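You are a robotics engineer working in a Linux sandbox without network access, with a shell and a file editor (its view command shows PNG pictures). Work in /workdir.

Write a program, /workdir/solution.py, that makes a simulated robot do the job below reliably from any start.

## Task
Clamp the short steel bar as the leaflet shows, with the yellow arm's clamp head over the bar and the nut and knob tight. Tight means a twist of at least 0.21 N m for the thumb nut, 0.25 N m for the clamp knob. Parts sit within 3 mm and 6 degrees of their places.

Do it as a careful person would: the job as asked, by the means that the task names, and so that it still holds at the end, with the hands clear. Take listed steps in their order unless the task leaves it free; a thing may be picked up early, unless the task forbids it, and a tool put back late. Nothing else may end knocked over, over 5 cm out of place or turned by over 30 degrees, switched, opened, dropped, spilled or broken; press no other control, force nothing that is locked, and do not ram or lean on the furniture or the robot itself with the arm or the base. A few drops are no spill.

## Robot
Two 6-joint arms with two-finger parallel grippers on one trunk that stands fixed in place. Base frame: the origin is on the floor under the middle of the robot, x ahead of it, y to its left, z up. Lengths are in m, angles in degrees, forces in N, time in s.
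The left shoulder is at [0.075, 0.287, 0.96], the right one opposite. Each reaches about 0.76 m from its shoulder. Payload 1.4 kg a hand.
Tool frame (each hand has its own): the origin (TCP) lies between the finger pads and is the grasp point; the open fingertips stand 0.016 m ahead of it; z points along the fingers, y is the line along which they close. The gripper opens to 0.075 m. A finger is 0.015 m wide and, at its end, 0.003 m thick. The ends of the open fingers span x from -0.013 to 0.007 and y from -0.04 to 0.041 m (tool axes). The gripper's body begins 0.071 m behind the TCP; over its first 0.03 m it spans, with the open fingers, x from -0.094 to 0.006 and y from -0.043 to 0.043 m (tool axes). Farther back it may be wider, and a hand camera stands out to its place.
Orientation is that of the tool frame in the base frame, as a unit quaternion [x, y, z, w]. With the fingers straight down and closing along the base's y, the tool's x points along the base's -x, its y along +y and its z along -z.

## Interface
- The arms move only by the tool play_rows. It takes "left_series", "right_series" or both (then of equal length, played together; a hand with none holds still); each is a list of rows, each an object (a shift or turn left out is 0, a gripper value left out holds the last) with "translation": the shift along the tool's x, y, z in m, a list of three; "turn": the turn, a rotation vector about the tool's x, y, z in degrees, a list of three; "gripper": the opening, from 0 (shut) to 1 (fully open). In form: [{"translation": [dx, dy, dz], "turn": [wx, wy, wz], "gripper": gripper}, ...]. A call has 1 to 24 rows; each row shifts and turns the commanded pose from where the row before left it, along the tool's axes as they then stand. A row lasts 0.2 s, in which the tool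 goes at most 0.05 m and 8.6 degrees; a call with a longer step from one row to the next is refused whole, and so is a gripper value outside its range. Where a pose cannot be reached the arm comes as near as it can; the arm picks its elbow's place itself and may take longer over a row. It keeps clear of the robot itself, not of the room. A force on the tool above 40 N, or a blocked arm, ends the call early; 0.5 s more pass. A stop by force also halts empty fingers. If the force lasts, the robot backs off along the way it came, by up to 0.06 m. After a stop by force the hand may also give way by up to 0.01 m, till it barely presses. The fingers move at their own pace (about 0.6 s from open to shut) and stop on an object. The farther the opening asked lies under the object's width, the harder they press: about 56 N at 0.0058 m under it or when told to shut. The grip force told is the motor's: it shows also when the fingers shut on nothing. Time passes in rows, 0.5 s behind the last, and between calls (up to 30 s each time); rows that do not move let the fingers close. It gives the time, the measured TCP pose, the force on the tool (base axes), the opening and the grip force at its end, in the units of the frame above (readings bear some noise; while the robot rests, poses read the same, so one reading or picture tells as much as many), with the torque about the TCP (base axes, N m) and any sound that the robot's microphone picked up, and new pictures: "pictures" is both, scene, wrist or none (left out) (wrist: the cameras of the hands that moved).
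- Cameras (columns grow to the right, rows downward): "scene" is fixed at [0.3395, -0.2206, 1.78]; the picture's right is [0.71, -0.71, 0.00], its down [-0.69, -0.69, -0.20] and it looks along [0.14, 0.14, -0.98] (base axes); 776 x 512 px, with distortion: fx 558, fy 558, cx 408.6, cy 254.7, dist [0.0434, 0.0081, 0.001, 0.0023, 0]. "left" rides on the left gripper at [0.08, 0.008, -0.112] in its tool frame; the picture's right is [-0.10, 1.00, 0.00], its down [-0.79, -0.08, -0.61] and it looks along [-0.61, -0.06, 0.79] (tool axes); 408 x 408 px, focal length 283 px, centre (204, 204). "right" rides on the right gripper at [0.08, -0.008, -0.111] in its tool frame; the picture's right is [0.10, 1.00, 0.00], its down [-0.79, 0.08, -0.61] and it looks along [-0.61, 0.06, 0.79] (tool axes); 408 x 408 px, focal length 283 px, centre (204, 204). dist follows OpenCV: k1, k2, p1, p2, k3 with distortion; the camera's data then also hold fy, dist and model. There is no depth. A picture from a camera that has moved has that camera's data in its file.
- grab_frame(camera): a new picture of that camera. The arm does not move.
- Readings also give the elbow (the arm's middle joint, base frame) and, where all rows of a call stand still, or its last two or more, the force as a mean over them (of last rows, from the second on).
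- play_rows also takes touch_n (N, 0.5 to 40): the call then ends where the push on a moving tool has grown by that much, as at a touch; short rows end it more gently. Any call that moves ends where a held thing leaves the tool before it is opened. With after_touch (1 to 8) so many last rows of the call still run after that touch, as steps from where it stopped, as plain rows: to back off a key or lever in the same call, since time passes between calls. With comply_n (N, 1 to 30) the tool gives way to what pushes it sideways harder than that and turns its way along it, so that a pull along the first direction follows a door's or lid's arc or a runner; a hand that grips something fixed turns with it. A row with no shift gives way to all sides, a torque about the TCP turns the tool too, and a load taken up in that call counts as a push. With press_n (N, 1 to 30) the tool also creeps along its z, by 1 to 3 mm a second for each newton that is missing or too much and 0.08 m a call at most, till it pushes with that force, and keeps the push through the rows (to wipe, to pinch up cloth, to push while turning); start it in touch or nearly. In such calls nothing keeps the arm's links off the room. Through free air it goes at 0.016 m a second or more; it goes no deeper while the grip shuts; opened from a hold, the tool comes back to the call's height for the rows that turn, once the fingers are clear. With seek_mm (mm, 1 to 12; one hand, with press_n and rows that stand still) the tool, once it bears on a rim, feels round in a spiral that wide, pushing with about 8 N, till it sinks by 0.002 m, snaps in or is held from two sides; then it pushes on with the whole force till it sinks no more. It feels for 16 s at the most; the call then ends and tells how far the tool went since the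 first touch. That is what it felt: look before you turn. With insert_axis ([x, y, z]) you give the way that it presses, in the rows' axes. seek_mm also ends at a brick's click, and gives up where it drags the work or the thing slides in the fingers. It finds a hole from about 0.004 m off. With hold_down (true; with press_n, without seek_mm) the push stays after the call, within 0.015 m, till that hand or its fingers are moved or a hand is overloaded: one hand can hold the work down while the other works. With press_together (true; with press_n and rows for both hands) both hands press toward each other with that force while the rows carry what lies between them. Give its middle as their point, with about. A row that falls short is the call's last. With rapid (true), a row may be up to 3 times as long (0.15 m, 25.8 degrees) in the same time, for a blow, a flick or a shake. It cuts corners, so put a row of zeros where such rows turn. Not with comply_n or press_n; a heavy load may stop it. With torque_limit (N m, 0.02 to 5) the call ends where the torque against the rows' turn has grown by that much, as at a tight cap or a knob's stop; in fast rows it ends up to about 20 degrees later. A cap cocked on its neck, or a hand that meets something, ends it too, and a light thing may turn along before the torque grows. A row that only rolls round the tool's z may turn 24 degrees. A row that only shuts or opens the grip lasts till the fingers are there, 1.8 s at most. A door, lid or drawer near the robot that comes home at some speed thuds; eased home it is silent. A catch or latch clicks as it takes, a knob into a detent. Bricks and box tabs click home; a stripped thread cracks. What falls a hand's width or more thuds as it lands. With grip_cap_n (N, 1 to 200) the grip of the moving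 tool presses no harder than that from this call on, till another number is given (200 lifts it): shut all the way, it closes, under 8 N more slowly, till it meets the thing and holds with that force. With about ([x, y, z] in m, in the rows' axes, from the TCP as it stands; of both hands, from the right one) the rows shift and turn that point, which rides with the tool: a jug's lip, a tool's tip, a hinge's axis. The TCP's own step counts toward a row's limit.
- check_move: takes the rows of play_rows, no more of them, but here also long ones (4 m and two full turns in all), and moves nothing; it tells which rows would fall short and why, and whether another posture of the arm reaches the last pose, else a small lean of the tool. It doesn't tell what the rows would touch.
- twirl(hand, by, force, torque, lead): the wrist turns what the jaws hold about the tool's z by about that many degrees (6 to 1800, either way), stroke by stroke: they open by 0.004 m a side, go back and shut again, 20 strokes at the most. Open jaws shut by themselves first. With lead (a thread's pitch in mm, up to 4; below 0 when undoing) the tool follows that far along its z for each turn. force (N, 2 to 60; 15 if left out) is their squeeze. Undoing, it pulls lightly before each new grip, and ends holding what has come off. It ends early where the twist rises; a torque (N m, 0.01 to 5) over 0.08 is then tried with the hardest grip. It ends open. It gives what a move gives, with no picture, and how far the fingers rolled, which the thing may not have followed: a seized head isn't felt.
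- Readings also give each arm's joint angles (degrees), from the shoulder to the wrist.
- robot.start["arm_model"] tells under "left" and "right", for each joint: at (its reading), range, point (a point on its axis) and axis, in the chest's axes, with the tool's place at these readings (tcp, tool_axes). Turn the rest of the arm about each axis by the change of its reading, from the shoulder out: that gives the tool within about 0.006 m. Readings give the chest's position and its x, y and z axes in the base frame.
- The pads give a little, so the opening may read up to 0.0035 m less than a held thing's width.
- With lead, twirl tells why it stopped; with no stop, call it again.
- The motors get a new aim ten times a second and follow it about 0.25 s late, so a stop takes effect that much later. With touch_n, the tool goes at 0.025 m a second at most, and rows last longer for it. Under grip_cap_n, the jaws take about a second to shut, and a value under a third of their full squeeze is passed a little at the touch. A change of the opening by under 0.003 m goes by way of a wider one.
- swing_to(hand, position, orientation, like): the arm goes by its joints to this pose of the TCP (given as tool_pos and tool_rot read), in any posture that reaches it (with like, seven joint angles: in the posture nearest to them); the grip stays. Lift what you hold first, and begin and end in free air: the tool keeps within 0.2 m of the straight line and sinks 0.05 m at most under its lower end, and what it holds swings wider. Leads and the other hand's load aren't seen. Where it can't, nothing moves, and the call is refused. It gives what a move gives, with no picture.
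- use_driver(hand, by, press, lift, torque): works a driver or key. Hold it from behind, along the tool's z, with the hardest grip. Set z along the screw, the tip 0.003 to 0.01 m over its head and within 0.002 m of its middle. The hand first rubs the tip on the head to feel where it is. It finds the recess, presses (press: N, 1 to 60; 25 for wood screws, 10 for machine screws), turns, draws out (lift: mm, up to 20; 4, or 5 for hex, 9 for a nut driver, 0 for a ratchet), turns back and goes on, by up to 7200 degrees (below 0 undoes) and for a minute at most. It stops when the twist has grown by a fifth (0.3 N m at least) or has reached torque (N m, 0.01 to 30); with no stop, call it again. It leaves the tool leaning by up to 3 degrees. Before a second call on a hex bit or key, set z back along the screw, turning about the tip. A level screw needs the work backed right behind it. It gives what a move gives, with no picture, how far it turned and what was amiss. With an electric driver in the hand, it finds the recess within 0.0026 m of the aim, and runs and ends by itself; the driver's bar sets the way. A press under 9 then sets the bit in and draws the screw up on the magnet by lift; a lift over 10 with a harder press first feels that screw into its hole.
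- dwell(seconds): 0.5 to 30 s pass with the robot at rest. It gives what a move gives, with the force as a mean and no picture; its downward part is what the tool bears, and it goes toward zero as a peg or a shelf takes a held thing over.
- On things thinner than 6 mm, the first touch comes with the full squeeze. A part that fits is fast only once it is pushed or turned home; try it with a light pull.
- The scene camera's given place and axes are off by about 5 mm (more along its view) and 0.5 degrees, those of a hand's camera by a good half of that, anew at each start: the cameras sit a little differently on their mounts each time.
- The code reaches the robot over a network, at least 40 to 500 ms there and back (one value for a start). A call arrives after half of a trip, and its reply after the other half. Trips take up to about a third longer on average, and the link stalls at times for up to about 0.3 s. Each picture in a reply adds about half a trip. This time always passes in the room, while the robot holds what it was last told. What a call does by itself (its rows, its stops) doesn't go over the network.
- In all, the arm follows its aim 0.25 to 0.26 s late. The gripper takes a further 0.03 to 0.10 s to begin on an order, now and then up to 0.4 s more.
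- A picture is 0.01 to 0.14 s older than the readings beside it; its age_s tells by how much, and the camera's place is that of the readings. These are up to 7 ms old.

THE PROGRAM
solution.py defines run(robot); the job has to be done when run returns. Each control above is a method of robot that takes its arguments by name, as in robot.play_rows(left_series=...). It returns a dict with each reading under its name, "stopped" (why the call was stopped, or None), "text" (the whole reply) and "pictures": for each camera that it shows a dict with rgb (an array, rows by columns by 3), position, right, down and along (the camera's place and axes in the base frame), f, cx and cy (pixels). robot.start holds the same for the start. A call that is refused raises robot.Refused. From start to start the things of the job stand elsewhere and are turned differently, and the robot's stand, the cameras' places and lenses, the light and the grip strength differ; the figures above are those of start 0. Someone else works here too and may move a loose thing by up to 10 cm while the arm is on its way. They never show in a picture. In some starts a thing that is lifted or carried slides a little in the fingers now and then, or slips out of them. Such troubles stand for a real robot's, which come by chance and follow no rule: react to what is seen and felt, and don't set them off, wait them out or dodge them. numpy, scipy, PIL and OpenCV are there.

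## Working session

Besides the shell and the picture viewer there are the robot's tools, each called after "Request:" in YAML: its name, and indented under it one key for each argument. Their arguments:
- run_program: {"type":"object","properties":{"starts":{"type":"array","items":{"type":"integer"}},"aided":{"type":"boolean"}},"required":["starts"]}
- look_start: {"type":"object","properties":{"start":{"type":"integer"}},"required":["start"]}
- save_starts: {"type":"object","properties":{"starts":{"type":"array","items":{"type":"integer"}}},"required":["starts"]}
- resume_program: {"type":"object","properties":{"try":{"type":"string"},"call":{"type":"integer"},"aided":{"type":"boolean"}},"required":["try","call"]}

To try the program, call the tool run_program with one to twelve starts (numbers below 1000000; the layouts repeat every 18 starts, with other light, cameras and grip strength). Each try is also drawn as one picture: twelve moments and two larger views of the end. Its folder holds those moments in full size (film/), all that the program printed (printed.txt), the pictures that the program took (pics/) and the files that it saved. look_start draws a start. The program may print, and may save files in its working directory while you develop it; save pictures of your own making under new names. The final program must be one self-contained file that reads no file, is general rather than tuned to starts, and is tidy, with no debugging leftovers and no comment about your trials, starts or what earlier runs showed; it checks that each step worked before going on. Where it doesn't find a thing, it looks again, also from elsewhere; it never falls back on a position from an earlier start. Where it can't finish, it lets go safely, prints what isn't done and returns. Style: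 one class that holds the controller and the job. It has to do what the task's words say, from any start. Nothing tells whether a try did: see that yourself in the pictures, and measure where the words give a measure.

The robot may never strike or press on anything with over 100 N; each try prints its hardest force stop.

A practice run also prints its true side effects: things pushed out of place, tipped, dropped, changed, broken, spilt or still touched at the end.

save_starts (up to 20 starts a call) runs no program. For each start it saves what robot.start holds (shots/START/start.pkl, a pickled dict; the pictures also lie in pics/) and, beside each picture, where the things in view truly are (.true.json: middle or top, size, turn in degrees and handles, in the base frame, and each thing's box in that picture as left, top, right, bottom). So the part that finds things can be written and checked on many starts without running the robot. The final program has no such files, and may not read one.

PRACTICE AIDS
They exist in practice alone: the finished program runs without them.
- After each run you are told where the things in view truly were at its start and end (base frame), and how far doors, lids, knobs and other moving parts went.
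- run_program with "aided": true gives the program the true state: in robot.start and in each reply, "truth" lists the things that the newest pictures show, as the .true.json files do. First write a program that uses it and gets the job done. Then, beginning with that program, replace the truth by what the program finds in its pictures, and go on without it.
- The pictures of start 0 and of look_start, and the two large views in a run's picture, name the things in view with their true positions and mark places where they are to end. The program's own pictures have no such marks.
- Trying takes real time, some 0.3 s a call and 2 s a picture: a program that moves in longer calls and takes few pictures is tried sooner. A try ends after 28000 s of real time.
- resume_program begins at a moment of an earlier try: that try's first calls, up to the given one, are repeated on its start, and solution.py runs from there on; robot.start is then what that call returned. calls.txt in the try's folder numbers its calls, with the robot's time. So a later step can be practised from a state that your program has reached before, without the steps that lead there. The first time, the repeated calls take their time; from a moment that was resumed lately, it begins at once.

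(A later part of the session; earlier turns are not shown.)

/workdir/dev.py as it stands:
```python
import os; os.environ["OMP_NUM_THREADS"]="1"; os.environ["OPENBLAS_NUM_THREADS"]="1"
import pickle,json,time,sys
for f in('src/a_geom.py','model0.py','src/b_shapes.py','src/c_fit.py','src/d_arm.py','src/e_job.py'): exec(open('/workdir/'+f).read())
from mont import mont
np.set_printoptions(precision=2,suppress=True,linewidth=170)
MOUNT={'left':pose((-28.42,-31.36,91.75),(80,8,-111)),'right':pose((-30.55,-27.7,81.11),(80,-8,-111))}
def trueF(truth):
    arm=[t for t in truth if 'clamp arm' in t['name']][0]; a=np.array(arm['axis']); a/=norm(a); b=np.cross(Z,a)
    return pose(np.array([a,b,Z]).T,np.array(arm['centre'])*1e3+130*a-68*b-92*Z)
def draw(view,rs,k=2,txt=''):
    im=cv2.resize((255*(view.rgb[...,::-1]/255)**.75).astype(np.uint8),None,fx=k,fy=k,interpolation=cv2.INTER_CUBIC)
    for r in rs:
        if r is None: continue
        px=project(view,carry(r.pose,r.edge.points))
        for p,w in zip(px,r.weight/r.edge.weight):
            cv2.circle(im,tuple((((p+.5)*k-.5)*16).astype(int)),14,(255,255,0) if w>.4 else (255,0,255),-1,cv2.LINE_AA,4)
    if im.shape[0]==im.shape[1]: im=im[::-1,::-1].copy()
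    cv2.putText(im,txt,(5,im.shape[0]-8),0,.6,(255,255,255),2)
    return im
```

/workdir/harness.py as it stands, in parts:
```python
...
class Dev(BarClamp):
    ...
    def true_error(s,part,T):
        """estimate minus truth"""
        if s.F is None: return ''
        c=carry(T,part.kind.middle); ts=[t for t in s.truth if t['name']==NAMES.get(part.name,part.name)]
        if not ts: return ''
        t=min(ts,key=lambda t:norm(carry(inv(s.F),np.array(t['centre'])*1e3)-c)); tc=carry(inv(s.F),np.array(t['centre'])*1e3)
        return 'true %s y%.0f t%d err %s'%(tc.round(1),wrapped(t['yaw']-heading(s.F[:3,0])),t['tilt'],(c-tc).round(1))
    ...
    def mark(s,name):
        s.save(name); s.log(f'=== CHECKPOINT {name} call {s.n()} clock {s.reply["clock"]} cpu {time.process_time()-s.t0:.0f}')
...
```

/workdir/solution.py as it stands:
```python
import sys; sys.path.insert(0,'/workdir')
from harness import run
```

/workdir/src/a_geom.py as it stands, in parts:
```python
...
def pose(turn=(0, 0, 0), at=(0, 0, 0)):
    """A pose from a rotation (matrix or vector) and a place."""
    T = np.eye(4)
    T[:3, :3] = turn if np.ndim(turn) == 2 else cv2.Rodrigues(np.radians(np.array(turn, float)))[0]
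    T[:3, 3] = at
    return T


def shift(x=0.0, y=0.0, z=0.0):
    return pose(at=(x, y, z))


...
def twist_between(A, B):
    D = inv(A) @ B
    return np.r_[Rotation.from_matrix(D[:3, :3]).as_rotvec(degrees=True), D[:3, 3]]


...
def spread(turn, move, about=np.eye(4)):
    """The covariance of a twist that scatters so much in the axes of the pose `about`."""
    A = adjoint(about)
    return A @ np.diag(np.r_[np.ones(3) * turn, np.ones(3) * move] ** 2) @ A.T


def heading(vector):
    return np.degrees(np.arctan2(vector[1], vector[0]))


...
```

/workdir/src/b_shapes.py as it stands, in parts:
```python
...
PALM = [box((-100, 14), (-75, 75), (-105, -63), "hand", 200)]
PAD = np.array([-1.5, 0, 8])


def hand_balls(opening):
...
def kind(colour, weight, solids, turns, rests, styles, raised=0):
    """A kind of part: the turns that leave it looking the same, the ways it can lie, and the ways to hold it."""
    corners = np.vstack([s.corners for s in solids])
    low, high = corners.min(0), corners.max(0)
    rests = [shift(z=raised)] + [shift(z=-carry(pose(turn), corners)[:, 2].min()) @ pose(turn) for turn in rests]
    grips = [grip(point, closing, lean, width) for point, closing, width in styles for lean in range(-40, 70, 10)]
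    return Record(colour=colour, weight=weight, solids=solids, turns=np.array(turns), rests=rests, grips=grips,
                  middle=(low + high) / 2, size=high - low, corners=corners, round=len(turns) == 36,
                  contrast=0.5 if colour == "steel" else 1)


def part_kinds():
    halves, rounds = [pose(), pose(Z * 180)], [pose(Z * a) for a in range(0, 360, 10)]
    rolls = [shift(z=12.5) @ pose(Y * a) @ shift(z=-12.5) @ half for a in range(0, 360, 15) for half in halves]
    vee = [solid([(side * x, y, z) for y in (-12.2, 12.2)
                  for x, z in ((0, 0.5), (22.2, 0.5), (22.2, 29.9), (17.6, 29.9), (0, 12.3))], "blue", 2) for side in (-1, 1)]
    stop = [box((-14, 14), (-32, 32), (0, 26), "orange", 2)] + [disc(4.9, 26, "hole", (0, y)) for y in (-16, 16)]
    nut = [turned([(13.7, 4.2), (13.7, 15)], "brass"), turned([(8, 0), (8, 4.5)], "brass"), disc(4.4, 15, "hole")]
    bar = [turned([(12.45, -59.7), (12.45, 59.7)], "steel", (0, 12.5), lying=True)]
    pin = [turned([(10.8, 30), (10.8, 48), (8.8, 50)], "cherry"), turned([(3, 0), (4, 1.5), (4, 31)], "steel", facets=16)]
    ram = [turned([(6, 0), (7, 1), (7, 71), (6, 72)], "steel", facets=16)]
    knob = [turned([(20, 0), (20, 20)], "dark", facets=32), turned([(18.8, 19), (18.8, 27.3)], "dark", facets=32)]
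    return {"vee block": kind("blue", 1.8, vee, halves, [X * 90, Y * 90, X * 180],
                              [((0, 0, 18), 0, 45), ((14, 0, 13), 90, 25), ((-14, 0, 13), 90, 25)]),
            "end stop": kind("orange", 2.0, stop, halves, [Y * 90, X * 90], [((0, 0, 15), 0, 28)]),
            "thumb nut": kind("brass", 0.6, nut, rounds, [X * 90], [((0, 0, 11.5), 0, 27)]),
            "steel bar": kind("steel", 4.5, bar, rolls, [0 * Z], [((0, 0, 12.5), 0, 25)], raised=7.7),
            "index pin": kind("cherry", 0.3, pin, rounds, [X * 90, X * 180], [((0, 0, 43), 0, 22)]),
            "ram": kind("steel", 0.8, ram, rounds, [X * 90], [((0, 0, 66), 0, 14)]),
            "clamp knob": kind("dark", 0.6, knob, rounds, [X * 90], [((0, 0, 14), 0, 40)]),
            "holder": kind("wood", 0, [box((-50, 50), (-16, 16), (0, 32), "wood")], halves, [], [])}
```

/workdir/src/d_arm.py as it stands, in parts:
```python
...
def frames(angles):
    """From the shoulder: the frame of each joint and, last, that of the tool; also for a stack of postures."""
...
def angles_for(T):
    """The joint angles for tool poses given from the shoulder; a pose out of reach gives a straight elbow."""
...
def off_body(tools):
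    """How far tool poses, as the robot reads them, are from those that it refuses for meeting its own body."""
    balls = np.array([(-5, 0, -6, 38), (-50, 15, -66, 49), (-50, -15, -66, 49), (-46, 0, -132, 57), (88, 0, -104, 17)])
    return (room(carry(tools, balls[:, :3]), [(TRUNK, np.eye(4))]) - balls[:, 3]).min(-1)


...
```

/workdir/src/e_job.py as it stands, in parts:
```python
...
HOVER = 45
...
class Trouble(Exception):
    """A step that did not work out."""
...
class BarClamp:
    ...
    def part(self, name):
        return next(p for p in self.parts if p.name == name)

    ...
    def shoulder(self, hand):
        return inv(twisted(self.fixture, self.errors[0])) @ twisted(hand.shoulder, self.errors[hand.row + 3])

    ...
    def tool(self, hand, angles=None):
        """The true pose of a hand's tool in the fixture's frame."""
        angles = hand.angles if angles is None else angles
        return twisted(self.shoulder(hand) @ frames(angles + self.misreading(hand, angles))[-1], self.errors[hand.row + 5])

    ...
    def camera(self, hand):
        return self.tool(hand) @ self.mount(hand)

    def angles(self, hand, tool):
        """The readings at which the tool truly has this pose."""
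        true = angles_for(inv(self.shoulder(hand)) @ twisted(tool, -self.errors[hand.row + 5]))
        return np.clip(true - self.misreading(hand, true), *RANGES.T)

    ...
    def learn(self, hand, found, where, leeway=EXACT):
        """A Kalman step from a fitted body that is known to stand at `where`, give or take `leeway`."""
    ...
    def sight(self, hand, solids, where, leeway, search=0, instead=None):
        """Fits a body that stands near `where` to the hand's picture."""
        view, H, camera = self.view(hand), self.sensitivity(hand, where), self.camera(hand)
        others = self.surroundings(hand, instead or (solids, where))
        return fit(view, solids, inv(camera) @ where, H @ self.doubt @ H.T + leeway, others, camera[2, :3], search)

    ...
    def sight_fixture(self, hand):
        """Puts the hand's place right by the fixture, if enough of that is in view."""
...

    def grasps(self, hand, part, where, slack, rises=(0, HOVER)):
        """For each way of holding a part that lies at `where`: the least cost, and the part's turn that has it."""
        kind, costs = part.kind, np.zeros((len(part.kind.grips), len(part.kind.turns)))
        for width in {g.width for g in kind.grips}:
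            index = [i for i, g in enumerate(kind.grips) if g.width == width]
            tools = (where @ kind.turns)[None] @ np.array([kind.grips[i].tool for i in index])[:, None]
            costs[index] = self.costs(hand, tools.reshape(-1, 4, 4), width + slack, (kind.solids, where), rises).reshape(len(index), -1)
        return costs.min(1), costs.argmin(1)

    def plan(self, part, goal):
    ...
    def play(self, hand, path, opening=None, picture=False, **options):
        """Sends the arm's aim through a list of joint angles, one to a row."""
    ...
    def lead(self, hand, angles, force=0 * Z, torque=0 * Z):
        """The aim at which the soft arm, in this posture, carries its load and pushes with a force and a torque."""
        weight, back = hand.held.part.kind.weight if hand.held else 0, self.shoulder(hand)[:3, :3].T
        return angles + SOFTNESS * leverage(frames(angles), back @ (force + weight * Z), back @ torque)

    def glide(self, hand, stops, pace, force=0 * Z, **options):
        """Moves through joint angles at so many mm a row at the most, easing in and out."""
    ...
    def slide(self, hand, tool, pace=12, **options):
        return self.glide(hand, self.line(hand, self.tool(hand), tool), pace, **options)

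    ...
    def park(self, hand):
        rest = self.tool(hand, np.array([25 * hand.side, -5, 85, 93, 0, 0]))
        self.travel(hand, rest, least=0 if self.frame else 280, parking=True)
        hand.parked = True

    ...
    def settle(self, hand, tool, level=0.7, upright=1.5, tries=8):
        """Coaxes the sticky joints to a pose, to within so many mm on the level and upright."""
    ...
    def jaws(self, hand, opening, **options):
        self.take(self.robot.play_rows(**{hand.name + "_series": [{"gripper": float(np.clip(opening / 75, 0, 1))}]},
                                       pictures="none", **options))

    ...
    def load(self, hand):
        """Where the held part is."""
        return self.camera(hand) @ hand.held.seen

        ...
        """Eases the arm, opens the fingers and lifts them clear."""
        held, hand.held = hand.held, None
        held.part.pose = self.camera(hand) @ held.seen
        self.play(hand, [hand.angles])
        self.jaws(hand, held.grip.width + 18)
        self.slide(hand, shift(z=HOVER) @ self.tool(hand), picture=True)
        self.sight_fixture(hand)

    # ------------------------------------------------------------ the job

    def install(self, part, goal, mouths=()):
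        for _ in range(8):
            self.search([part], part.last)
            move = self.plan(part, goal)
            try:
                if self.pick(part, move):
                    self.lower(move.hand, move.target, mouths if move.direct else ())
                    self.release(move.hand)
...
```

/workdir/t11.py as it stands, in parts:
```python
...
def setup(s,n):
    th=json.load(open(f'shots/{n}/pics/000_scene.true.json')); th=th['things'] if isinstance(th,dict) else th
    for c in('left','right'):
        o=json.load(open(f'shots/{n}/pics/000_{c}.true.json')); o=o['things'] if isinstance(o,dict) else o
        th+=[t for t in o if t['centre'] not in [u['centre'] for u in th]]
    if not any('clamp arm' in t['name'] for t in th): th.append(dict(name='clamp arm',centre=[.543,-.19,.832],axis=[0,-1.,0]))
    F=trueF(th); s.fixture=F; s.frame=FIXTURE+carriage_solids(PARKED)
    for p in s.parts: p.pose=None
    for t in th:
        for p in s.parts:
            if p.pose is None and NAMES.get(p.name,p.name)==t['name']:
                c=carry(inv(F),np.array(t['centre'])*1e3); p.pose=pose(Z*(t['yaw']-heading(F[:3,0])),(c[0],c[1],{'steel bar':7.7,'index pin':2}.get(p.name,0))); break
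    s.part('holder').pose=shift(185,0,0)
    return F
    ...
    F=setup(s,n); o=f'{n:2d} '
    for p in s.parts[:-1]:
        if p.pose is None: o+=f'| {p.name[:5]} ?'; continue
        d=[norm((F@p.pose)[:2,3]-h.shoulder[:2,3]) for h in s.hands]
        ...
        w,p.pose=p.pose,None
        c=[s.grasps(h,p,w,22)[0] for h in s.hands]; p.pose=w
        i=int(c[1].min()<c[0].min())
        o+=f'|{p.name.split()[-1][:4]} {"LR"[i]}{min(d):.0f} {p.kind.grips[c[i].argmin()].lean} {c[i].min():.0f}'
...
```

```bash
cd /workdir; W=190 ./o . 400 | grep -v "fix fit" | head -60
```

```text
/workdir/runs/027_start1
 load <-0.5 -112.4 49.6 y170 t0> inhand [ 0.3  0.3 -0.  -0.3  1.3 -0.8] w25.2 true [  -1.3 -111.6   56. ] y-79 t1 err [ 0.8 -0.7  1.1]
>poise right <0.0 -110.0 49.0 y-130 t0> @187
 settle True @189 [-0.1 -0.5  1.3]
  load <0.5 -110.4 49.8 y-130 t0> inhand [ 0.6  0.3 -0.  -0.7  1.2 -0.9] w25.2 true [   0.1 -110.2   57. ] y-18 t1 err [ 0.3 -0.2  0.3]
 settle True @190 [ 0.4 -0.3  0.8]
poised <0.5 -110.4 49.8 y-130 t0> F [1.6 0.7 0.5] M [-0.02  0.09 -0.04] w25.2 g53 true [   0.1 -110.2   57. ] y-18 t1 err [ 0.3 -0.2  0.3]
down <0.1 -110.4 48.3 y-130 t0> F [1.4 1.6 0.7] M [-0.08  0.01 -0.06] w25.2 g53 true [   0.1 -110.2   56. ] y-18 t0 err [-0.  -0.2 -0.2]
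down <-0.0 -109.7 46.4 y-130 t0> F [-1.   0.2  0.6] M [-0.01  0.04 -0.06] w25.2 g53 true [  -0.6 -109.5   54. ] y-18 t1 err [ 0.6 -0.3 -0.1]
down <0.2 -109.2 45.9 y-130 t0> F [1.1 0.9 1.1] M [-0.07 -0.02  0.08] w25.2 g53 true [  -0.6 -109.5   53. ] y-18 t0 err [0.7 0.2 0.4]
down <-0.1 -109.4 45.7 y-130 t0> F [0.5 1.2 1.8] M [-0.08  0.02  0.07] w25.2 g53 true [  -0.6 -109.5   53. ] y-18 t0 err [0.5 0.  0.3]
down <-0.0 -109.3 45.7 y-130 t0> F [1.1 1.4 1.3] M [-0.1   0.01  0.01] w25.2 g53 true [  -0.6 -109.5   53. ] y-18 t0 err [0.6 0.1 0.3]
down <0.6 -109.9 45.4 y-130 t0> F [0.6 1.8 1.4] M [-0.09  0.01  0.  ] w25.2 g53 true [  -0.6 -109.5   53. ] y-18 t0 err [ 1.2 -0.5 -0. ]
 load <0.4 -109.4 45.6 y-130 t0> inhand [ 0.8  0.3 -0.  -0.9  1.3 -0.9] w25.2 true [  -0.6 -109.5   53. ] y-18 t0 err [1.  0.1 0.1]
=== CHECKPOINT down call 196 clock 329.4 cpu 2
 load <0.6 -109.6 45.8 y-159 t0> inhand [ 1.1  0.3 -0.  -0.9  1.2 -0.9] w25.1 true [  -0.6 -109.5   53. ] y-47 t0 err [ 1.2 -0.2  0.4]
turn <0.6 -109.6 45.8 y-159 t0> F [5.1 3.2 1. ] M [-0.02 -0.22  0.09] w25.1 g53 true [  -0.6 -109.5   53. ] y-47 t0 err [ 1.2 -0.2  0.4]
 load <0.2 -109.9 45.8 y171 t0> inhand [ 1.1  0.4 -0.  -0.7  1.3 -0.8] w25.1 true [  -0.6 -109.5   53. ] y-77 t0 err [ 0.8 -0.4  0.3]
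turn <0.2 -109.9 45.8 y171 t0> F [3.  1.8 0.4] M [-0.05 -0.13  0.08] w25.1 g53 true [  -0.6 -109.5   53. ] y-77 t0 err [ 0.8 -0.4  0.3]
 load <0.0 -109.9 45.4 y141 t0> inhand [ 1.1  0.3 -0.  -0.7  1.5 -0.9] w25.1 true [  -0.6 -109.5   53. ] y-107 t0 err [ 0.6 -0.4 -0. ]
turn <0.0 -109.9 45.4 y141 t0> F [-5.2 -2.3 -0.1] M [-0.07 -0.27  0.11] w25.1 g53 true [  -0.6 -109.5   53. ] y-107 t0 err [ 0.6 -0.4 -0. ]
 load <0.1 -109.6 45.1 y111 t0> inhand [ 1.1  0.4 -0.  -0.7  1.6 -0.9] w25.1 true [  -0.6 -109.5   53. ] y-137 t0 err [ 0.6 -0.2 -0.4]
turn <0.1 -109.6 45.1 y111 t0> F [-3.8 -3.3  1.1] M [-0.21  0.03  0.09] w25.1 g52 true [  -0.6 -109.5   53. ] y-137 t0 err [ 0.6 -0.2 -0.4]
=== CHECKPOINT turned call 200 clock 340.4 cpu 5
push(2, 0, 0) <1.5 -109.4 45.6 y111 t0> F [-1.3  3.   0.8] M [-0.06  0.05 -0.03] w25.1 g53 true [  -0.6 -109.5   53. ] y-137 t0 err [2.  0.1 0.2]
push(-2, 0, 0) <-1.6 -109.6 45.4 y111 t0> F [ 2.7 -1.2  1. ] M [-0.04 -0.08 -0.01] w25.1 g53 true [  -0.6 -109.5   53. ] y-137 t0 err [-1.  -0.1 -0.1]
push(0, 2, 0) <-1.0 -108.5 45.7 y111 t0> F [3.5 1.4 0.4] M [-0.11  0.06 -0.04] w25.1 g53 true [  -0.6 -109.5   53. ] y-137 t0 err [-0.4  1.   0.2]
push(0, -2, 0) <0.2 -111.5 45.2 y111 t0> F [4.8 3.8 2.1] M [-0.07  0.01  0.01] w25.1 g53 true [  -0.6 -109.5   53. ] y-137 t0 err [ 0.8 -2.  -0.3]
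push(0, 0, 0) <0.5 -109.8 45.4 y111 t0> F [1.9 2.4 0.5] M [-0.26  0.16 -0.05] w25.1 g53 true [  -0.6 -109.5   53. ] y-137 t0 err [ 1.1 -0.4 -0. ]
=== CHECKPOINT end call 205 clock 346.5 cpu 5
```

```bash
cd /workdir && python3 - <<'EOF'
p='src/e_job.py'; s=open(p).read()
s=s.replace('''    def grasps(self, hand, part, where, slack, rises=(0, HOVER)):
        """For each way of holding a part that lies at `where`: the least cost, and the part's turn that has it."""''','''    def grasps(self, hand, part, where, slack, rises=(0, HOVER), sweep=0):
        """For each way of holding a part that lies at `where`: the least cost, and the part's turn that has it.

        With a sweep, the hand must also be able to turn the part clockwise by so many degrees."""''')
s=s.replace('''        return costs.min(1), costs.argmin(1)
''','''        costs = np.mean([np.roll(costs, k, 1) for k in range(1 + sweep // 10)], 0)
        return costs.min(1), costs.argmin(1)
''')
s=s.replace('''    # ------------------------------------------------------------ the job
''','''    # ------------------------------------------------------------ screwing

    def stroke_plan(self, part):
        """The hand, its first pose and the angle that suit best for turning a part on its thread."""
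        options = []
        for hand in self.hands:
            for sweep in (40, 60, 90, 120, 150, 180):
                costs, turns = self.grasps(hand, part, part.pose, 20, (0,), sweep)
                i = costs.argmin()
                options.append(Record(cost=costs[i] + 300 / sweep + hand.parked, hand=hand, sweep=sweep,
                                      grip=part.kind.grips[i], turn=part.kind.turns[turns[i]]))
        best = min(options, key=lambda o: o.cost)
        if best.cost == np.inf:
            raise Trouble(f"no hand can turn the {part.name}")
        return best

    def circle(self, hand, axis, tool, angles):
        """Joint angles for a tool that swings about the upright axis of a pose."""
        return [self.angles(hand, axis @ pose(Z * angle) @ inv(axis) @ tool) for angle in angles]

    def gauge(self, hand, part):
        """Measures how far down its thread a part has come."""
        self.sight_fixture(hand)
        leeway = spread((0.3, 0.3, 0.01), (0.4, 0.4, 1.5))
        found = self.sight(hand, part.kind.solids, part.pose, leeway, 3)
        if found and found.share > 0.25:
            self.learn(hand, found, part.pose, leeway)
            part.pose = shift(z=(self.camera(hand) @ found.pose - part.pose)[2, 3]) @ part.pose

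    # ------------------------------------------------------------ the job
''')
open(p,'w').write(s)
EOF
cat > cfg.py <<'EOF'
RESUME="/workdir/runs/027_start1/ck/end.pkl"
def job(s):
    h=s.hands[1]; p=h.held.part
    def rep(t): s.log(t,s.tool(h),'F',np.array(s.reply['right_wrist_force']),'M',str(np.array(s.reply['right_moment'])),'w%.1f g%.0f'%(h.opening,s.reply['right_grip_force']),p.pose[2,3],s.true_error(p,p.pose))
    h.held=None; p.pose=shift(0,STUD,45.3)
    s.play(h,[h.angles]); s.jaws(h,47)
    m=s.stroke_plan(p); s.log(m.hand,m.sweep,m.grip.lean,m.cost,m.turn)
    for k in range(22):
        T=p.pose@m.turn@m.grip.tool
        if k==0: s.slide(h,T,30,picture=True)
        else: s.glide(h,s.circle(h,p.pose,T,range(-m.sweep+10,1,10)),30,picture=True)
        s.gauge(h,p); T=p.pose@m.turn@m.grip.tool
        s.settle(h,T,2,1.5,3)
        s.jaws(h,0,grip_cap_n=15); rep('shut')
        ok=s.glide(h,s.circle(h,p.pose,T,range(-10,-m.sweep-1,-10)),30,force=-.5*Z,torque_limit=.2); rep('turned')
        if not ok: break
        s.jaws(h,47)
    s.mark('stall')
EOF
```

```text
(no output)
```

Request:
resume_program:
  try: "027_start1"
  call: 205
  aided: true

```text
start 1: the program ran to its end; ended at 590 s after 99 calls; force stops 0; side effects: cl nut is still touched; picture: runs/028_start1/film.png
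truly, at the start (base frame, m): vee block middle [0.329, 0.34, 0.755], turned -94.0 degrees; vee block middle [0.256, 0.147, 0.755], turned -67.0 degrees; end stop middle [0.206, 0.241, 0.753], turned 86.0 degrees; short steel bar middle [0.361, 0.183, 0.76], turned -45.0 degrees; index pin middle [0.636, -0.106, 0.767], turned -45.0 degrees; small ram middle [0.679, -0.148, 0.776], turned -45.0 degrees; thumb nut middle [0.534, -0.162, 0.748], turned -137.0 degrees; clamp knob middle [0.699, -0.011, 0.754], turned -61.0 degrees; small clamp arm middle [0.483, 0.143, 0.832], slid to 0.0 (shut 0.0, open 0.164); leaflet middle [0.608, 0.319, 0.873], turned -49.0 degrees; steel pinion middle [0.099, 0.488, 0.748], turned -45.0 degrees
truly, at the end (base frame, m): vee block middle [0.554, 0.03, 0.767], turned -45.0 degrees; vee block middle [0.499, -0.024, 0.769], turned 135.0 degrees; end stop middle [0.46, -0.063, 0.765], turned -45.0 degrees; short steel bar middle [0.361, 0.183, 0.76], turned -45.0 degrees; index pin middle [0.636, -0.106, 0.767], turned -45.0 degrees; thumb nut middle [0.449, -0.074, 0.785], turned -79.0 degrees; clamp knob middle [0.699, -0.011, 0.754], turned -61.0 degrees; small clamp arm middle [0.483, 0.143, 0.832], slid to 0.0 (shut 0.0, open 0.164); shaft collar middle [0.155, 0.559, 0.748], turned -45.0 degrees; leaflet middle [0.608, 0.319, 0.873], turned -49.0 degrees; flat parts box right side middle [-0.015, 0.562, 0.741], turned to 0.0 degrees (shut 90.0, open 0.0)
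truly, parts that move: small clamp arm slides from 0 (shut) to 164 (open) mm: 0 at the start, 0 to 0 on the way, 0 at the end; flat parts box right side turns from 90 (shut) to 0 (open) degrees: 0 at the start, 0 to 0 on the way, 0 at the end
```

```bash
cd /workdir; W=200 ./o . 400 | grep -v "fix fit\|circle\|>gauge\|grip_cap" | head -90
```

```text
/workdir/runs/028_start1
>stroke_plan thumb nut @207
<stroke_plan rec 0.5s
right 180 10 2.18 <0.0 0.0 0.0 y-100 t0>
settle True @211 [ 0.6 -0.8 -0.6]
shut <3.4 -110.8 64.1 y-10 t10> F [-0.8  0.1  0.3] M [ 0.02  0.07 -0.03] w27.4 g14 45.65 true [  -0.6 -109.5   53. ] y-137 t0 err [ 0.6 -0.5  0.2]
#213 play_rows {'torque_limit': 0.2} <-3.0 -110.1 63.2 y175 t10> F [-6.6 -3.  -0.5] w27.3  
#214 play_rows {'torque_limit': 0.2} <-2.8 -109.7 63.2 y171 t10> F [-3.5 -1.2 -0.1] w27.3  
turned <-2.8 -109.7 63.2 y171 t10> F [-3.5 -1.2 -0.1] M [0.02 0.01 0.08] w27.3 g14 45.65 true [  -0.6 -109.5   52. ] y45 t0 err [ 0.6 -0.5  1.2]
settle True @219 [ 1.6 -0.5  0.1]
shut <4.4 -110.7 64.3 y-10 t10> F [ 0.5 -1.2 -0.2] M [0.04 0.07 0.02] w26.9 g14 44.89 true [  -0.6 -109.5   52. ] y45 t0 err [ 0.6 -0.5  0.4]
#221 play_rows {'torque_limit': 0.2} <-2.4 -109.9 64.0 y174 t10> F [-5.  -2.8  0. ] w25.6  
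#222 play_rows {'torque_limit': 0.2} <-2.1 -109.6 63.8 y171 t10> F [-6.8 -1.8  0.2] w25.6  
turned <-2.1 -109.6 63.8 y171 t10> F [-6.8 -1.8  0.2] M [ 0.05 -0.11  0.09] w25.6 g15 44.89 true [  -0.6 -109.5   51. ] y-121 t0 err [ 0.6 -0.5  1.4]
settle True @227 [ 1.2 -1.4  0. ]
shut <4.2 -110.6 64.4 y-10 t10> F [-2.8 -3.2  0.3] M [0.07 0.   0.02] w25.6 g15 44.29 true [  -0.6 -109.5   51. ] y-121 t0 err [ 0.6 -0.5  0.8]
#229 play_rows {'torque_limit': 0.2} <-4.4 -109.9 63.3 y175 t10> F [-5.5 -1.5 -0.1] w25.6  
#230 play_rows {'torque_limit': 0.2} <-4.0 -109.2 63.3 y171 t10> F [-3.5 -1.1  1.3] w25.6  
turned <-4.0 -109.2 63.3 y171 t10> F [-3.5 -1.1  1.3] M [ 0.05 -0.07  0.04] w25.6 g14 44.29 true [  -0.6 -109.5   51. ] y59 t0 err [ 0.6 -0.5  0.8]
settle True @235 [ 0.7 -1.4 -0.3]
shut <3.6 -110.9 62.4 y-10 t10> F [-0.4 -2.5  0.6] M [ 0.04  0.01 -0.02] w25.8 g14 43.73 true [  -0.6 -109.5   51. ] y58 t0 err [ 0.6 -0.5  0.3]
#237 play_rows {'torque_limit': 0.2} <-3.1 -109.9 61.5 y-178 t10> F [-6.4 -2.7  1.7] w25.8  
#238 play_rows {'torque_limit': 0.2} <-3.0 -109.3 61.4 y171 t10> F [-6.6 -2.3  0.7] w25.8  
turned <-3.0 -109.3 61.4 y171 t10> F [-6.6 -2.3  0.7] M [-0.05 -0.06  0.1 ] w25.8 g14 43.73 true [  -0.6 -109.5   50. ] y-121 t0 err [ 0.6 -0.5  1.3]
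settle False @244 [-0.6 -2.2 -0.3]
shut <2.6 -110.9 61.9 y-10 t10> F [-1.2 -0.6  0.7] M [0.08 0.   0.03] w25.6 g14 43.09 true [  -0.6 -109.5   50. ] y-122 t0 err [ 0.6 -0.5  0.6]
#246 play_rows {'torque_limit': 0.2} <-3.4 -110.4 60.8 y-179 t10> F [-5.8 -2.7 -0.4] w25.6  
#247 play_rows {'torque_limit': 0.2} <-3.2 -109.3 61.3 y170 t10> F [-0.3  0.4  0.5] w25.6  
turned <-3.2 -109.3 61.3 y170 t10> F [-0.3  0.4  0.5] M [ 0.05 -0.11  0.07] w25.6 g14 43.09 true [  -0.6 -109.5   49. ] y59 t0 err [ 0.6 -0.5  1.6]
settle True @252 [ 0.7 -1.7  0.1]
shut <3.8 -110.7 62.7 y-10 t10> F [-0.1 -1.1  1.1] M [ 0.03 -0.02  0.03] w25.1 g14 42.46 true [  -0.6 -109.5   49. ] y59 t0 err [ 0.6 -0.5  1. ]
#254 play_rows {'torque_limit': 0.2} <-3.8 -109.9 61.5 y175 t10> F [-6.2 -3.9  0.7] w25.1  
#255 play_rows {'torque_limit': 0.2} <-3.6 -109.4 61.7 y171 t10> F [-4.2 -0.9  0.6] w25.1  
turned <-3.6 -109.4 61.7 y171 t10> F [-4.2 -0.9  0.6] M [-0.02  0.    0.09] w25.1 g14 42.46 true [  -0.6 -109.5   49. ] y-121 t0 err [ 0.6 -0.5  1. ]
settle True @261 [ 0.2 -1.6 -1.2]
shut <3.1 -110.4 60.0 y-10 t10> F [-2.4 -2.3 -0.2] M [ 0.09  0.02 -0.06] w25.6 g14 41.81 true [  -0.6 -109.5   49. ] y-122 t0 err [ 0.6 -0.5  0.3]
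#263 play_rows {'torque_limit': 0.2} <-3.2 -109.9 58.8 y-178 t10> F [ 2.7  2.  -0.1] w25.6  
#264 play_rows {'torque_limit': 0.2} <-3.1 -109.6 58.6 y170 t10> F [-7.3 -3.5  0.5] w25.6  
turned <-3.1 -109.6 58.6 y170 t10> F [-7.3 -3.5  0.5] M [-0.06 -0.01  0.1 ] w25.6 g13 41.81 true [  -0.6 -109.5   48. ] y59 t0 err [ 0.6 -0.5  1.3]
settle True @268 [ 1.5 -0.7  0.4]
shut <4.4 -110.7 59.7 y-10 t10> F [-2.7 -2.1 -0.3] M [ 0.08 -0.01  0.05] w25.7 g15 41.04 true [  -0.6 -109.5   48. ] y59 t0 err [ 0.6 -0.5  0.6]
#270 play_rows {'torque_limit': 0.2} <-3.9 -109.7 58.8 y175 t10> F [-7.5 -3.5  0.1] w25.7  
#271 play_rows {'torque_limit': 0.2} <-3.7 -109.0 58.9 y171 t10> F [-3.1 -0.1  0.2] w25.7  
turned <-3.7 -109.0 58.9 y171 t10> F [-3.1 -0.1  0.2] M [ 0.   -0.08  0.11] w25.7 g14 41.04 true [  -0.6 -109.5   48. ] y-121 t0 err [ 0.6 -0.5  0.6]
settle True @276 [ 1.3 -0.9  1.1]
shut <4.2 -110.8 60.8 y-10 t10> F [-2.6 -2.9  0.3] M [ 0.09  0.03 -0.02] w25.8 g14 40.51 true [  -0.6 -109.5   48. ] y-122 t0 err [ 0.6 -0.5  0. ]
#278 play_rows {'torque_limit': 0.2} <-4.4 -109.7 59.0 y174 t10> F [-7.  -4.1  2.6] w25.8  
#279 play_rows {'torque_limit': 0.2} <-3.9 -109.4 59.3 y171 t10> F [-4.  -0.7  1.8] w25.8  
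turned <-3.9 -109.4 59.3 y171 t10> F [-4.  -0.7  1.8] M [-0.04 -0.03  0.08] w25.8 g14 40.51 true [  -0.6 -109.5   47. ] y59 t0 err [ 0.6 -0.5  1. ]
settle False @285 [1.  1.3 1.9]
shut <3.4 -110.1 60.9 y-10 t10> F [ 0.5 -0.7  0.5] M [ 0.02  0.13 -0.01] w25.6 g14 39.95 true [  -0.6 -109.5   47. ] y58 t0 err [ 0.6 -0.5  0.5]
#287 play_rows {'torque_limit': 0.2} <-3.6 -110.2 59.7 y-178 t10> F [-5.4 -3.9  1.1] w25.6  
#288 play_rows {'torque_limit': 0.2} <-3.7 -109.0 59.7 y171 t10> F [1.8 0.1 0.8] w25.6  
turned <-3.7 -109.0 59.7 y171 t10> F [1.8 0.1 0.8] M [-0.01  0.01  0.09] w25.6 g14 39.95 true [  -0.6 -109.5   46. ] y-121 t0 err [ 0.6 -0.5  1.5]
settle True @293 [ 0.6 -0.7  0.3]
shut <3.4 -110.7 58.6 y-10 t10> F [2.3 0.6 0.7] M [-0.01  0.2  -0.01] w25.6 g14 39.29 true [  -0.6 -109.5   46. ] y-121 t0 err [ 0.6 -0.5  0.8]
#295 play_rows {'torque_limit': 0.2} <-3.4 -109.5 57.4 y174 t10> F [-3.9 -0.9  1.2] w25.6  
#296 play_rows {'torque_limit': 0.2} <-3.2 -109.4 57.4 y170 t10> F [-6.8 -4.  -0.1] w25.6  
turned <-3.2 -109.4 57.4 y170 t10> F [-6.8 -4.  -0.1] M [ 0.03 -0.13  0.09] w25.6 g14 39.29 true [  -0.6 -109.5   46. ] y59 t0 err [ 0.6 -0.5  0.8]
settle True @301 [ 0.5 -1.7 -0.9]
shut <3.6 -111.2 57.2 y-10 t10> F [-3.6 -2.3  0.4] M [0.07 0.05 0.02] w25.7 g14 38.64 true [  -0.6 -109.5   46. ] y58 t0 err [ 0.6 -0.5  0.2]
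#303 play_rows {'torque_limit': 0.2} <-1.3 -113.4 57.1 y-102 t10> F [-1.5 -1.2  0.1] w25.8 stopped in row 14 (right hand): the torque grew by the amount asked; the commanded pose is now the measured o
 #304 swing_to  <-1.3 -113.4 57.0 y-102 t10> F [ 0.2 -0.9  0.3] w25.7  
turned <-1.3 -113.4 57.0 y-102 t10> F [ 0.2 -0.9  0.3] M [ 0.02 -0.01  0.01] w25.7 g14 38.64 true [  -0.6 -109.5   45. ] y-34 t0 err [ 0.6 -0.5  1.2]
=== CHECKPOINT stall call 304 clock 589.8 cpu 12
=== CHECKPOINT end call 304 clock 589.8 cpu 12
```

```bash
cd /workdir && awk '/^# 303 /,/^# 304 /' runs/028_start1/replies.txt | grep -v "^left\|^chest\|^#" | cut -c1-400; cat > cfg.py <<'EOF'
RESUME="/workdir/runs/028_start1/ck/stall.pkl"
def job(s):
    h=s.hands[1]; p=s.part('thumb nut')
    def rep(t): s.log(t,'yaw %.1f'%heading(s.tool(h)[:3,1]),'F',np.array(s.reply['right_wrist_force']),'M',str(np.array(s.reply['right_moment'])),'g%.0f'%(s.reply['right_grip_force']),s.true_error(p,p.pose)[-32:-20],[k for k in s.reply if 'sound' in k])
    s.jaws(h,0,grip_cap_n=200); rep('shut')
    for tq in [.1,.2,.3,.3,.4,.4,.5,.5,.6,.6,.7,.7,.8,.8,.9,1,1.1,1.2,1.3,1.4,1.6,1.8,2,2.3]:
        s.play(h,[s.lead(h,h.angles,torque=-tq*Z)]*3); rep(tq)
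EOF
```

```text
 clock: 589.0
right_tool_pos: [0.4455, -0.0799, 0.7951]
right_tool_rot: [-0.248, 0.966, 0.03, 0.063]
right_wrist_force: [-1.5, -1.2, 0.1]
right_moment: [0.05, -0.07, -0.14]
right_width: 0.0258
right_grip_force: 14.2
right_joint angles: [29.2, 49.3, 0.0, 76.2, 46.7, 88.6, 0.4]
right_elbow: [0.2515, -0.1926, 1.132]
right joints allow a turn about the tool's z of: [120.0, -120.0]
head pan, tilt: [28.0, 61.4]
stopped in row 14 (right hand): the torque grew by the amount asked; the commanded pose is now the measured one
```

Request:
resume_program:
  try: "028_start1"
  call: 304
  aided: true

```text
start 1: the program ran to its end; ended at 622 s after 25 calls; force stops 0; side effects: cl nut is still touched; picture: runs/029_start1/film.png
truly, at the start (base frame, m): vee block middle [0.329, 0.34, 0.755], turned -94.0 degrees; vee block middle [0.256, 0.147, 0.755], turned -67.0 degrees; end stop middle [0.206, 0.241, 0.753], turned 86.0 degrees; short steel bar middle [0.361, 0.183, 0.76], turned -45.0 degrees; index pin middle [0.636, -0.106, 0.767], turned -45.0 degrees; small ram middle [0.679, -0.148, 0.776], turned -45.0 degrees; thumb nut middle [0.534, -0.162, 0.748], turned -137.0 degrees; clamp knob middle [0.699, -0.011, 0.754], turned -61.0 degrees; small clamp arm middle [0.483, 0.143, 0.832], slid to 0.0 (shut 0.0, open 0.164); leaflet middle [0.608, 0.319, 0.873], turned -49.0 degrees; steel pinion middle [0.099, 0.488, 0.748], turned -45.0 degrees
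truly, at the end (base frame, m): vee block middle [0.554, 0.03, 0.767], turned -45.0 degrees; vee block middle [0.499, -0.024, 0.769], turned 135.0 degrees; end stop middle [0.46, -0.062, 0.765], turned -46.0 degrees; short steel bar middle [0.361, 0.183, 0.76], turned -45.0 degrees; thumb nut middle [0.449, -0.074, 0.785], turned -103.0 degrees; clamp knob middle [0.699, -0.011, 0.754], turned -61.0 degrees; small clamp arm middle [0.483, 0.143, 0.832], slid to 0.0 (shut 0.0, open 0.164); shaft collar middle [0.155, 0.559, 0.748], turned -45.0 degrees; leaflet middle [0.608, 0.319, 0.873], turned -49.0 degrees; flat parts box right side middle [-0.015, 0.562, 0.741], turned to 0.0 degrees (shut 90.0, open 0.0)
truly, parts that move: small clamp arm slides from 0 (shut) to 164 (open) mm: 0 at the start, 0 to 0 on the way, 0 at the end; flat parts box right side turns from 90 (shut) to 0 (open) degrees: 0 at the start, 0 to 0 on the way, 0 at the end
```

```bash
cd /workdir; W=200 ./o . 400 | head -60
```

```text
/workdir/runs/029_start1
#305 play_rows {'grip_cap_n': 200} <-0.7 -113.5 57.4 y-101 t10> F [ 0.1  0.1 -0.2] w25.3  
shut yaw 168.8 F [ 0.1  0.1 -0.2] M [-0.15  0.    0.16] g51 . ] y-33 t0  []
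0.10 yaw 168.8 F [0.2 0.1 0.2] M [-0.05 -0.05  0.11] g50 . ] y-33 t0  []
0.20 yaw 168.8 F [0.4 0.6 0.2] M [-0.01  0.08  0.19] g50 . ] y-33 t0  []
0.30 yaw 168.6 F [-0.4  0.9  0. ] M [-0.02  0.09  0.23] g50 . ] y-33 t0  []
0.30 yaw 168.4 F [ 0.6 -0.4 -0.3] M [-0.05  0.07  0.23] g50 . ] y-33 t0  []
0.40 yaw 168.1 F [1.  1.6 0.5] M [-0.07  0.12  0.27] g51 . ] y-34 t0  []
0.40 yaw 167.7 F [0.7 1.9 0.3] M [-0.08  0.13  0.29] g51 . ] y-34 t0  []
0.50 yaw 167.0 F [1.7 0.8 0.4] M [-0.03  0.1   0.33] g51 . ] y-35 t0  []
0.50 yaw 166.5 F [ 1.1  0.6 -0.3] M [-0.02  0.12  0.32] g51 . ] y-35 t0  []
0.60 yaw 165.5 F [1.6 1.4 0.4] M [0.   0.18 0.37] g50 . ] y-36 t0  []
0.60 yaw 164.7 F [4.1 3.3 0.3] M [-0.05  0.14  0.36] g51 . ] y-37 t0  []
0.70 yaw 163.5 F [3.9 3.1 0.1] M [-0.11  0.19  0.38] g51 . ] y-38 t0  []
0.70 yaw 162.2 F [0.8 1.  0.1] M [-0.04  0.07  0.41] g50 . ] y-39 t0  []
0.80 yaw 160.6 F [ 0.9  1.1 -0.1] M [-0.04  0.    0.49] g51 . ] y-41 t0  []
0.80 yaw 159.3 F [-1.6 -1.  -0.5] M [ 0.08 -0.02  0.54] g51 . ] y-42 t0  []
0.90 yaw 157.8 F [-1.3 -1.   0. ] M [0.11 0.   0.54] g50 . ] y-44 t0  []
1 yaw 155.8 F [-1.  -0.3  0.1] M [0.28 0.03 0.61] g51 . ] y-45 t0  []
1.10 yaw 153.6 F [-0.4 -0.8  0.2] M [ 0.1  -0.06  0.66] g51 . ] y-47 t0  []
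1.20 yaw 151.1 F [-2.7 -1.2 -0.2] M [ 0.03 -0.02  0.68] g52 . ] y-49 t0  []
1.30 yaw 148.6 F [-2.9 -1.1  0.1] M [ 0.07 -0.1   0.8 ] g52 . ] y-51 t0  []
1.40 yaw 146.1 F [2.4 2.2 1.7] M [ 0.06 -0.08  0.88] g52 . ] y-53 t0  []
1.60 yaw 142.8 F [1.8 1.4 0.4] M [ 0.05 -0.09  1.02] g51 . ] y-56 t0  []
1.80 yaw 137.4 F [1.3 1.7 0.7] M [ 0.03 -0.13  0.81] g54 . ] y-57 t0  []
2 yaw 130.0 F [-1.6  0.9  0.6] M [-0.13 -0.17  0.67] g53 . ] y-58 t0  []
2.30 yaw 121.0 F [3.1 3.1 1.1] M [-0.24 -0.11  0.66] g52 . ] y-58 t0  []
=== CHECKPOINT end call 329 clock 622.3 cpu 1
```

```bash
cd /workdir && for d in 025_start1 025_start2 028_start1; do ls -l --time-style=full-iso runs/$d/solution.py runs/$d/ck/found.pkl runs/$d/ck/v020[89]r.pkl runs/$d/ck/end.pkl runs/$d/film.png 2>/dev/null | awk '{print $7,$9}'; done; nproc
```

```text
18:25:12.612774866 runs/025_start1/ck/end.pkl
18:17:10.863421747 runs/025_start1/ck/found.pkl
00:00:00.000000000 runs/025_start1/film.png
18:16:30.935458738 runs/025_start1/solution.py
18:24:38.600474852 runs/025_start2/ck/end.pkl
18:16:57.521730192 runs/025_start2/ck/found.pkl
00:00:00.000000000 runs/025_start2/film.png
18:16:29.977184640 runs/025_start2/solution.py
18:47:01.058851937 runs/028_start1/ck/end.pkl
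18:41:51.733797384 runs/028_start1/ck/v0208r.pkl
00:00:00.000000000 runs/028_start1/film.png
18:40:48.063036763 runs/028_start1/solution.py
2
```

```bash
cd /workdir && python3 - <<'EOF'
p='src/b_shapes.py'; s=open(p).read()
s=s.replace('''for lean in range(-40, 70, 10)]''','''for lean in LEANS]''')
s=s.replace('''PAD = np.array([-1.5, 0, 8])
''','''PAD = np.array([-1.5, 0, 8])
LEANS = (*range(-40, 40, 10), *range(40, 65, 4))
''')
s=s.replace('''[((0, 0, 14), 0, 40)]''','''[((0, 0, 14), 0, 40), ((0, 0, 24), 0, 40)]''')
s=s.replace('''[((0, 0, 11.5), 0, 27)]''','''[((0, 0, 11.5), 0, 27), ((0, 0, 15), 0, 27)]''')
s=s.replace('''[((0, 0, 15), 0, 28)]''','''[((0, 0, 15), 0, 28), ((0, 16, 17), 0, 28), ((0, -16, 17), 0, 28), ((0, 0, 17), 90, 64)]''')
open(p,'w').write(s)
p='t11.py'; s=open(p).read()
s=s.replace("p.pose=w\n","p.pose=None\n")
s=s.replace("for p in s.parts[:-1]:","for p in s.parts[:-1]:\n        if p.name in('steel bar',): p.pose=None; continue")
open(p,'w').write(s)
EOF
python3 t11.py
```

```text
 0 |bloc L359 0 0|bloc L215 -20 1|stop L375 20 5|nut R529 20 1|pin R589 40 2|ram R624 44 2|knob R611 40 2
 1 |bloc L272 -10 1|bloc L249 -10 1|stop L157 -20 1|nut R494 20 1|pin R608 40 2|ram R637 48 2|knob L701 -40 inf
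 2 |bloc L217 -10 1|bloc L247 -20 7|stop L345 20 4|nut L701 -40 inf|pin R564 30 1|ram R594 40 1|knob R482 20 1
 3 |bloc L200 -10 1|bloc L236 -10 1|stop L350 0 1|nut R587 40 1|pin L634 48 2|ram R685 60 3|knob L654 52 3
 4 |bloc L295 -20 1|bloc L230 -10 1|stop L214 10 1|nut R560 30 1|pin R564 30 1|ram R595 40 1|knob L662 -40 inf
 5 |bloc L260 0 1|bloc L265 -20 19|stop L174 -30 5|nut R656 52 3|pin R564 30 1|ram R595 40 1|knob R451 10 0
 6 |bloc L236 -10 1|bloc L324 30 1|stop L260 20 1|nut R477 20 1|pin R564 30 1|ram R595 40 1|knob R629 44 2
 7 |bloc L260 -20 1|bloc L211 -20 1|stop L269 0 1|nut L656 -40 inf|pin R564 30 1|ram R595 40 1|knob R467 10 1
 8 |bloc L282 -10 0|bloc L427 30 11|stop L219 -10 1|nut R449 10 1|pin R608 40 2|ram R637 48 2|knob R578 30 1
 9 |bloc L531 30 1|bloc R391 0 1|stop L444 10 0|nut R533 30 1|pin R450 10 1|ram R477 20 1|knob R456 10 0
10 |bloc R341 0 0|bloc R478 20 1|stop L416 10 0|nut R568 30 1|pin R450 10 1|ram R477 20 1|knob R267 -10 0
11 |bloc R301 0 1|bloc L288 0 1|stop L179 -40 15|nut R492 20 1|pin R564 30 1|ram R595 40 1|knob R665 52 2
12 |bloc L285 -10 1|bloc R283 -10 2| end s ?|nut R594 40 2|pin R589 40 2|ram R624 44 2|knob R489 20 1
13 |bloc L299 -20 1|bloc L206 -40 inf|stop L271 -10 0|nut R598 40 2|pin R564 30 1|ram R595 40 1|knob L660 -40 inf
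14 |bloc R368 0 0|bloc R420 0 1|stop R577 40 4|nut R558 30 1|pin R429 10 1|ram R463 20 1|knob R395 10 0
15 |bloc L277 -20 1|bloc L136 -40 inf|stop L313 0 1|nut R499 20 1|pin R564 30 1|ram R595 40 1|knob L683 -40 inf
16 |bloc R237 -20 1|bloc R501 30 7|stop R353 0 0|nut R567 30 1|pin R418 10 0|ram R460 20 0|knob R391 10 0
17 |bloc L266 -10 1|bloc L243 -20 1|stop L193 -20 1|nut R492 20 1|pin R608 40 2|ram R637 48 2|knob R702 56 4
```

```bash
cd /workdir && head -c 2500 t8.py; echo; python3 -c "
import pickle; d=pickle.load(open('guard.pkl','rb')); print(type(d),len(d)); print(d[0] if isinstance(d,list) else [ (k,type(v)) for k,v in d.items()][:3])"; grep -l check_move runs/*/replies.txt runs/*/solution.py *.py
```

```text
from dev import *
FX=fixture_solids()+carriage_solids(PARKED); ims=[]
for s in range(18):
  st=pickle.load(open(f'shots/{s}/start.pkl','rb'))
  th=sum([json.load(open(f'shots/{s}/pics/000_{c}.true.json'))['things'] for c in('scene','left','right')],[])
  try: F=trueF(th)
  except IndexError: F=np.eye(4)
  for h in('left','right'):
    v=view_of(st['pictures'][h]); hand=[(finger_solids(75,'hand',4)+PALM,inv(MOUNT[h]))]
    t=time.time(); m=colour_masks(v); hid=silhouette(v,hand); m={k:a&~hid for k,a in m.items()}; cam=shift(z=-740)@v.told
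    sc,P=guess_fixture(v,m,cam); t=time.time()-t
    if h=='left' and s<12 or s in(9,14,16):
        im=np.zeros((408,408,3),np.uint8)
        for k,c in dict(table=(0,90,0),grey=(120,120,120),blue=(255,0,0),red=(0,0,255),yellow=(0,255,255),brass=(0,150,150),orange=(0,128,255),wood=(60,80,120),dark=(60,0,60),bright=(255,255,255)).items(): im[m[k]]=c
        ims.append(im[::-1,::-1])
    if sc<10: print(s,h,'-',round(sc)); continue
    T=inv(cam)@P
    r=fit(v,FX,T,spread(3,(10,10,14),shift(-60,60,70)),hand,v.told[2,:3],6)
    print(s,h,'%.0f %.1fs'%(sc,t),twist_between(F,shift(z=740)@P)[2:5],r and(round(r.matched),round(float(r.share),2),twist_between(F,v.told@r.pose)))
mont(ims,6,'v/a.png',.7)

<class 'tuple'> 2
runs/005_start6/solution.py
runs/006_start6/solution.pyTraceback (most recent call last):
  File "<string>", line 2, in <module>
    import pickle; d=pickle.load(open('guard.pkl','rb')); print(type(d),len(d)); print(d[0] if isinstance(d,list) else [ (k,type(v)) for k,v in d.items()][:3])
                                                                                                                                                ^^^^^^^
AttributeError: 'tuple' object has no attribute 'items'
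```

```bash
cd /workdir && cat > cfg.py <<'EOF'
def job(s):
    rng=np.random.default_rng(1); out=[]
    h=s.hands[0]; s.park(s.hands[1]); s.play(h,[h.aim],opening=50); s.jaws(h,50)
    A=h.shoulder@frames(h.aim)[-1]
    def row(A,B):
        t=twist_between(A,B); return {'turn':t[:3].tolist(),'translation':(t[3:]/1000).tolist()}
    t0=time.time()
    while len(out)<900 and time.time()-t0<400:
        T=pose(Z*rng.uniform(0,360),(rng.uniform(170,240),rng.uniform(0,340),rng.uniform(752,800)))@pose(Y*(180-rng.uniform(-45,45)))@pose(X*rng.uniform(-15,15))
        q=angles_for(inv(h.shoulder)@T)
        if (q<RANGES[:,0]+2).any() or (q>RANGES[:,1]-2).any(): continue
        b=off_body(T[None])[0]
        if not -35<b<12: continue
        U=shift(90,0,60)@T; qu=angles_for(inv(h.shoulder)@U)
        if (qu<RANGES[:,0]+2).any() or (qu>RANGES[:,1]-2).any(): continue
        M=h.shoulder@frames((h.aim+qu)/2)[-1]
        r=s.robot.r.check_move(left_series=[row(A,M),row(M,U),row(U,T)])
        out.append((T,b,r['text'] if isinstance(r,dict) else r))
    pickle.dump(out,open('guard2.pkl','wb'))
EOF
```

```text
(no output)
```

Request:
run_program:
  starts: [13]
  aided: true

```text
start 13: the program ran to its end; ended at 173 s after 903 calls; force stops 0; side effects: none; picture: runs/030_start13/film.png
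truly, at the start (base frame, m): vee block middle [0.232, 0.055, 0.755], turned 54.0 degrees; vee block middle [0.181, 0.133, 0.755], turned 24.0 degrees; end stop middle [0.325, 0.241, 0.753], turned -134.0 degrees; short steel bar middle [0.326, 0.148, 0.76], turned -45.0 degrees; index pin middle [0.601, -0.141, 0.767], turned -45.0 degrees; small ram middle [0.644, -0.184, 0.776], turned -45.0 degrees; thumb nut middle [0.658, -0.284, 0.748], turned -44.0 degrees; clamp knob middle [0.662, -0.03, 0.754], turned -47.0 degrees; small clamp arm middle [0.447, 0.108, 0.832], slid to 0.0 (shut 0.0, open 0.164)
truly, at the end (base frame, m): vee block middle [0.232, 0.055, 0.755], turned 54.0 degrees; vee block middle [0.181, 0.133, 0.755], turned 24.0 degrees; end stop middle [0.325, 0.241, 0.753], turned -134.0 degrees; short steel bar middle [0.326, 0.148, 0.76], turned -45.0 degrees; index pin middle [0.601, -0.141, 0.767], turned -45.0 degrees; small ram middle [0.644, -0.184, 0.776], turned -45.0 degrees; thumb nut middle [0.658, -0.284, 0.748], turned -44.0 degrees; clamp knob middle [0.662, -0.03, 0.754], turned -47.0 degrees; small clamp arm middle [0.447, 0.108, 0.832], slid to 0.0 (shut 0.0, open 0.164)
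truly, parts that move: small clamp arm slides from 0 (shut) to 164 (open) mm: 0 at the start, 0 to 0 on the way, 0 at the end
```

```bash
cd /workdir; python3 - <<'EOF'
import pickle,re,collections,numpy as np
d=pickle.load(open('runs/030_start13/guard2.pkl','rb')); print(len(d))
c=collections.Counter(re.sub(r'-?\d+\.\d+','#',t)[:230] for T,b,t in d)
for k,n in c.most_common(8): print(n,k)
EOF
```

```text
900
405 every row is in reach
359 left hand would fall short: row 3 (row 3: the arm would meet the robot's body; short by # m and # degrees; no clear posture reaches the last pose from here; it does with the tool turned by [#, #, #] degrees about the base axes)
135 left hand would fall short: row 3 (row 3: the arm would meet the robot's body; short by # m and # degrees; no clear posture reaches the last pose from here)
1 left hand would fall short: row 3 (row 3: the arm would meet the robot's body; short by # m and # degrees; another posture of the arm reaches the last pose)
```

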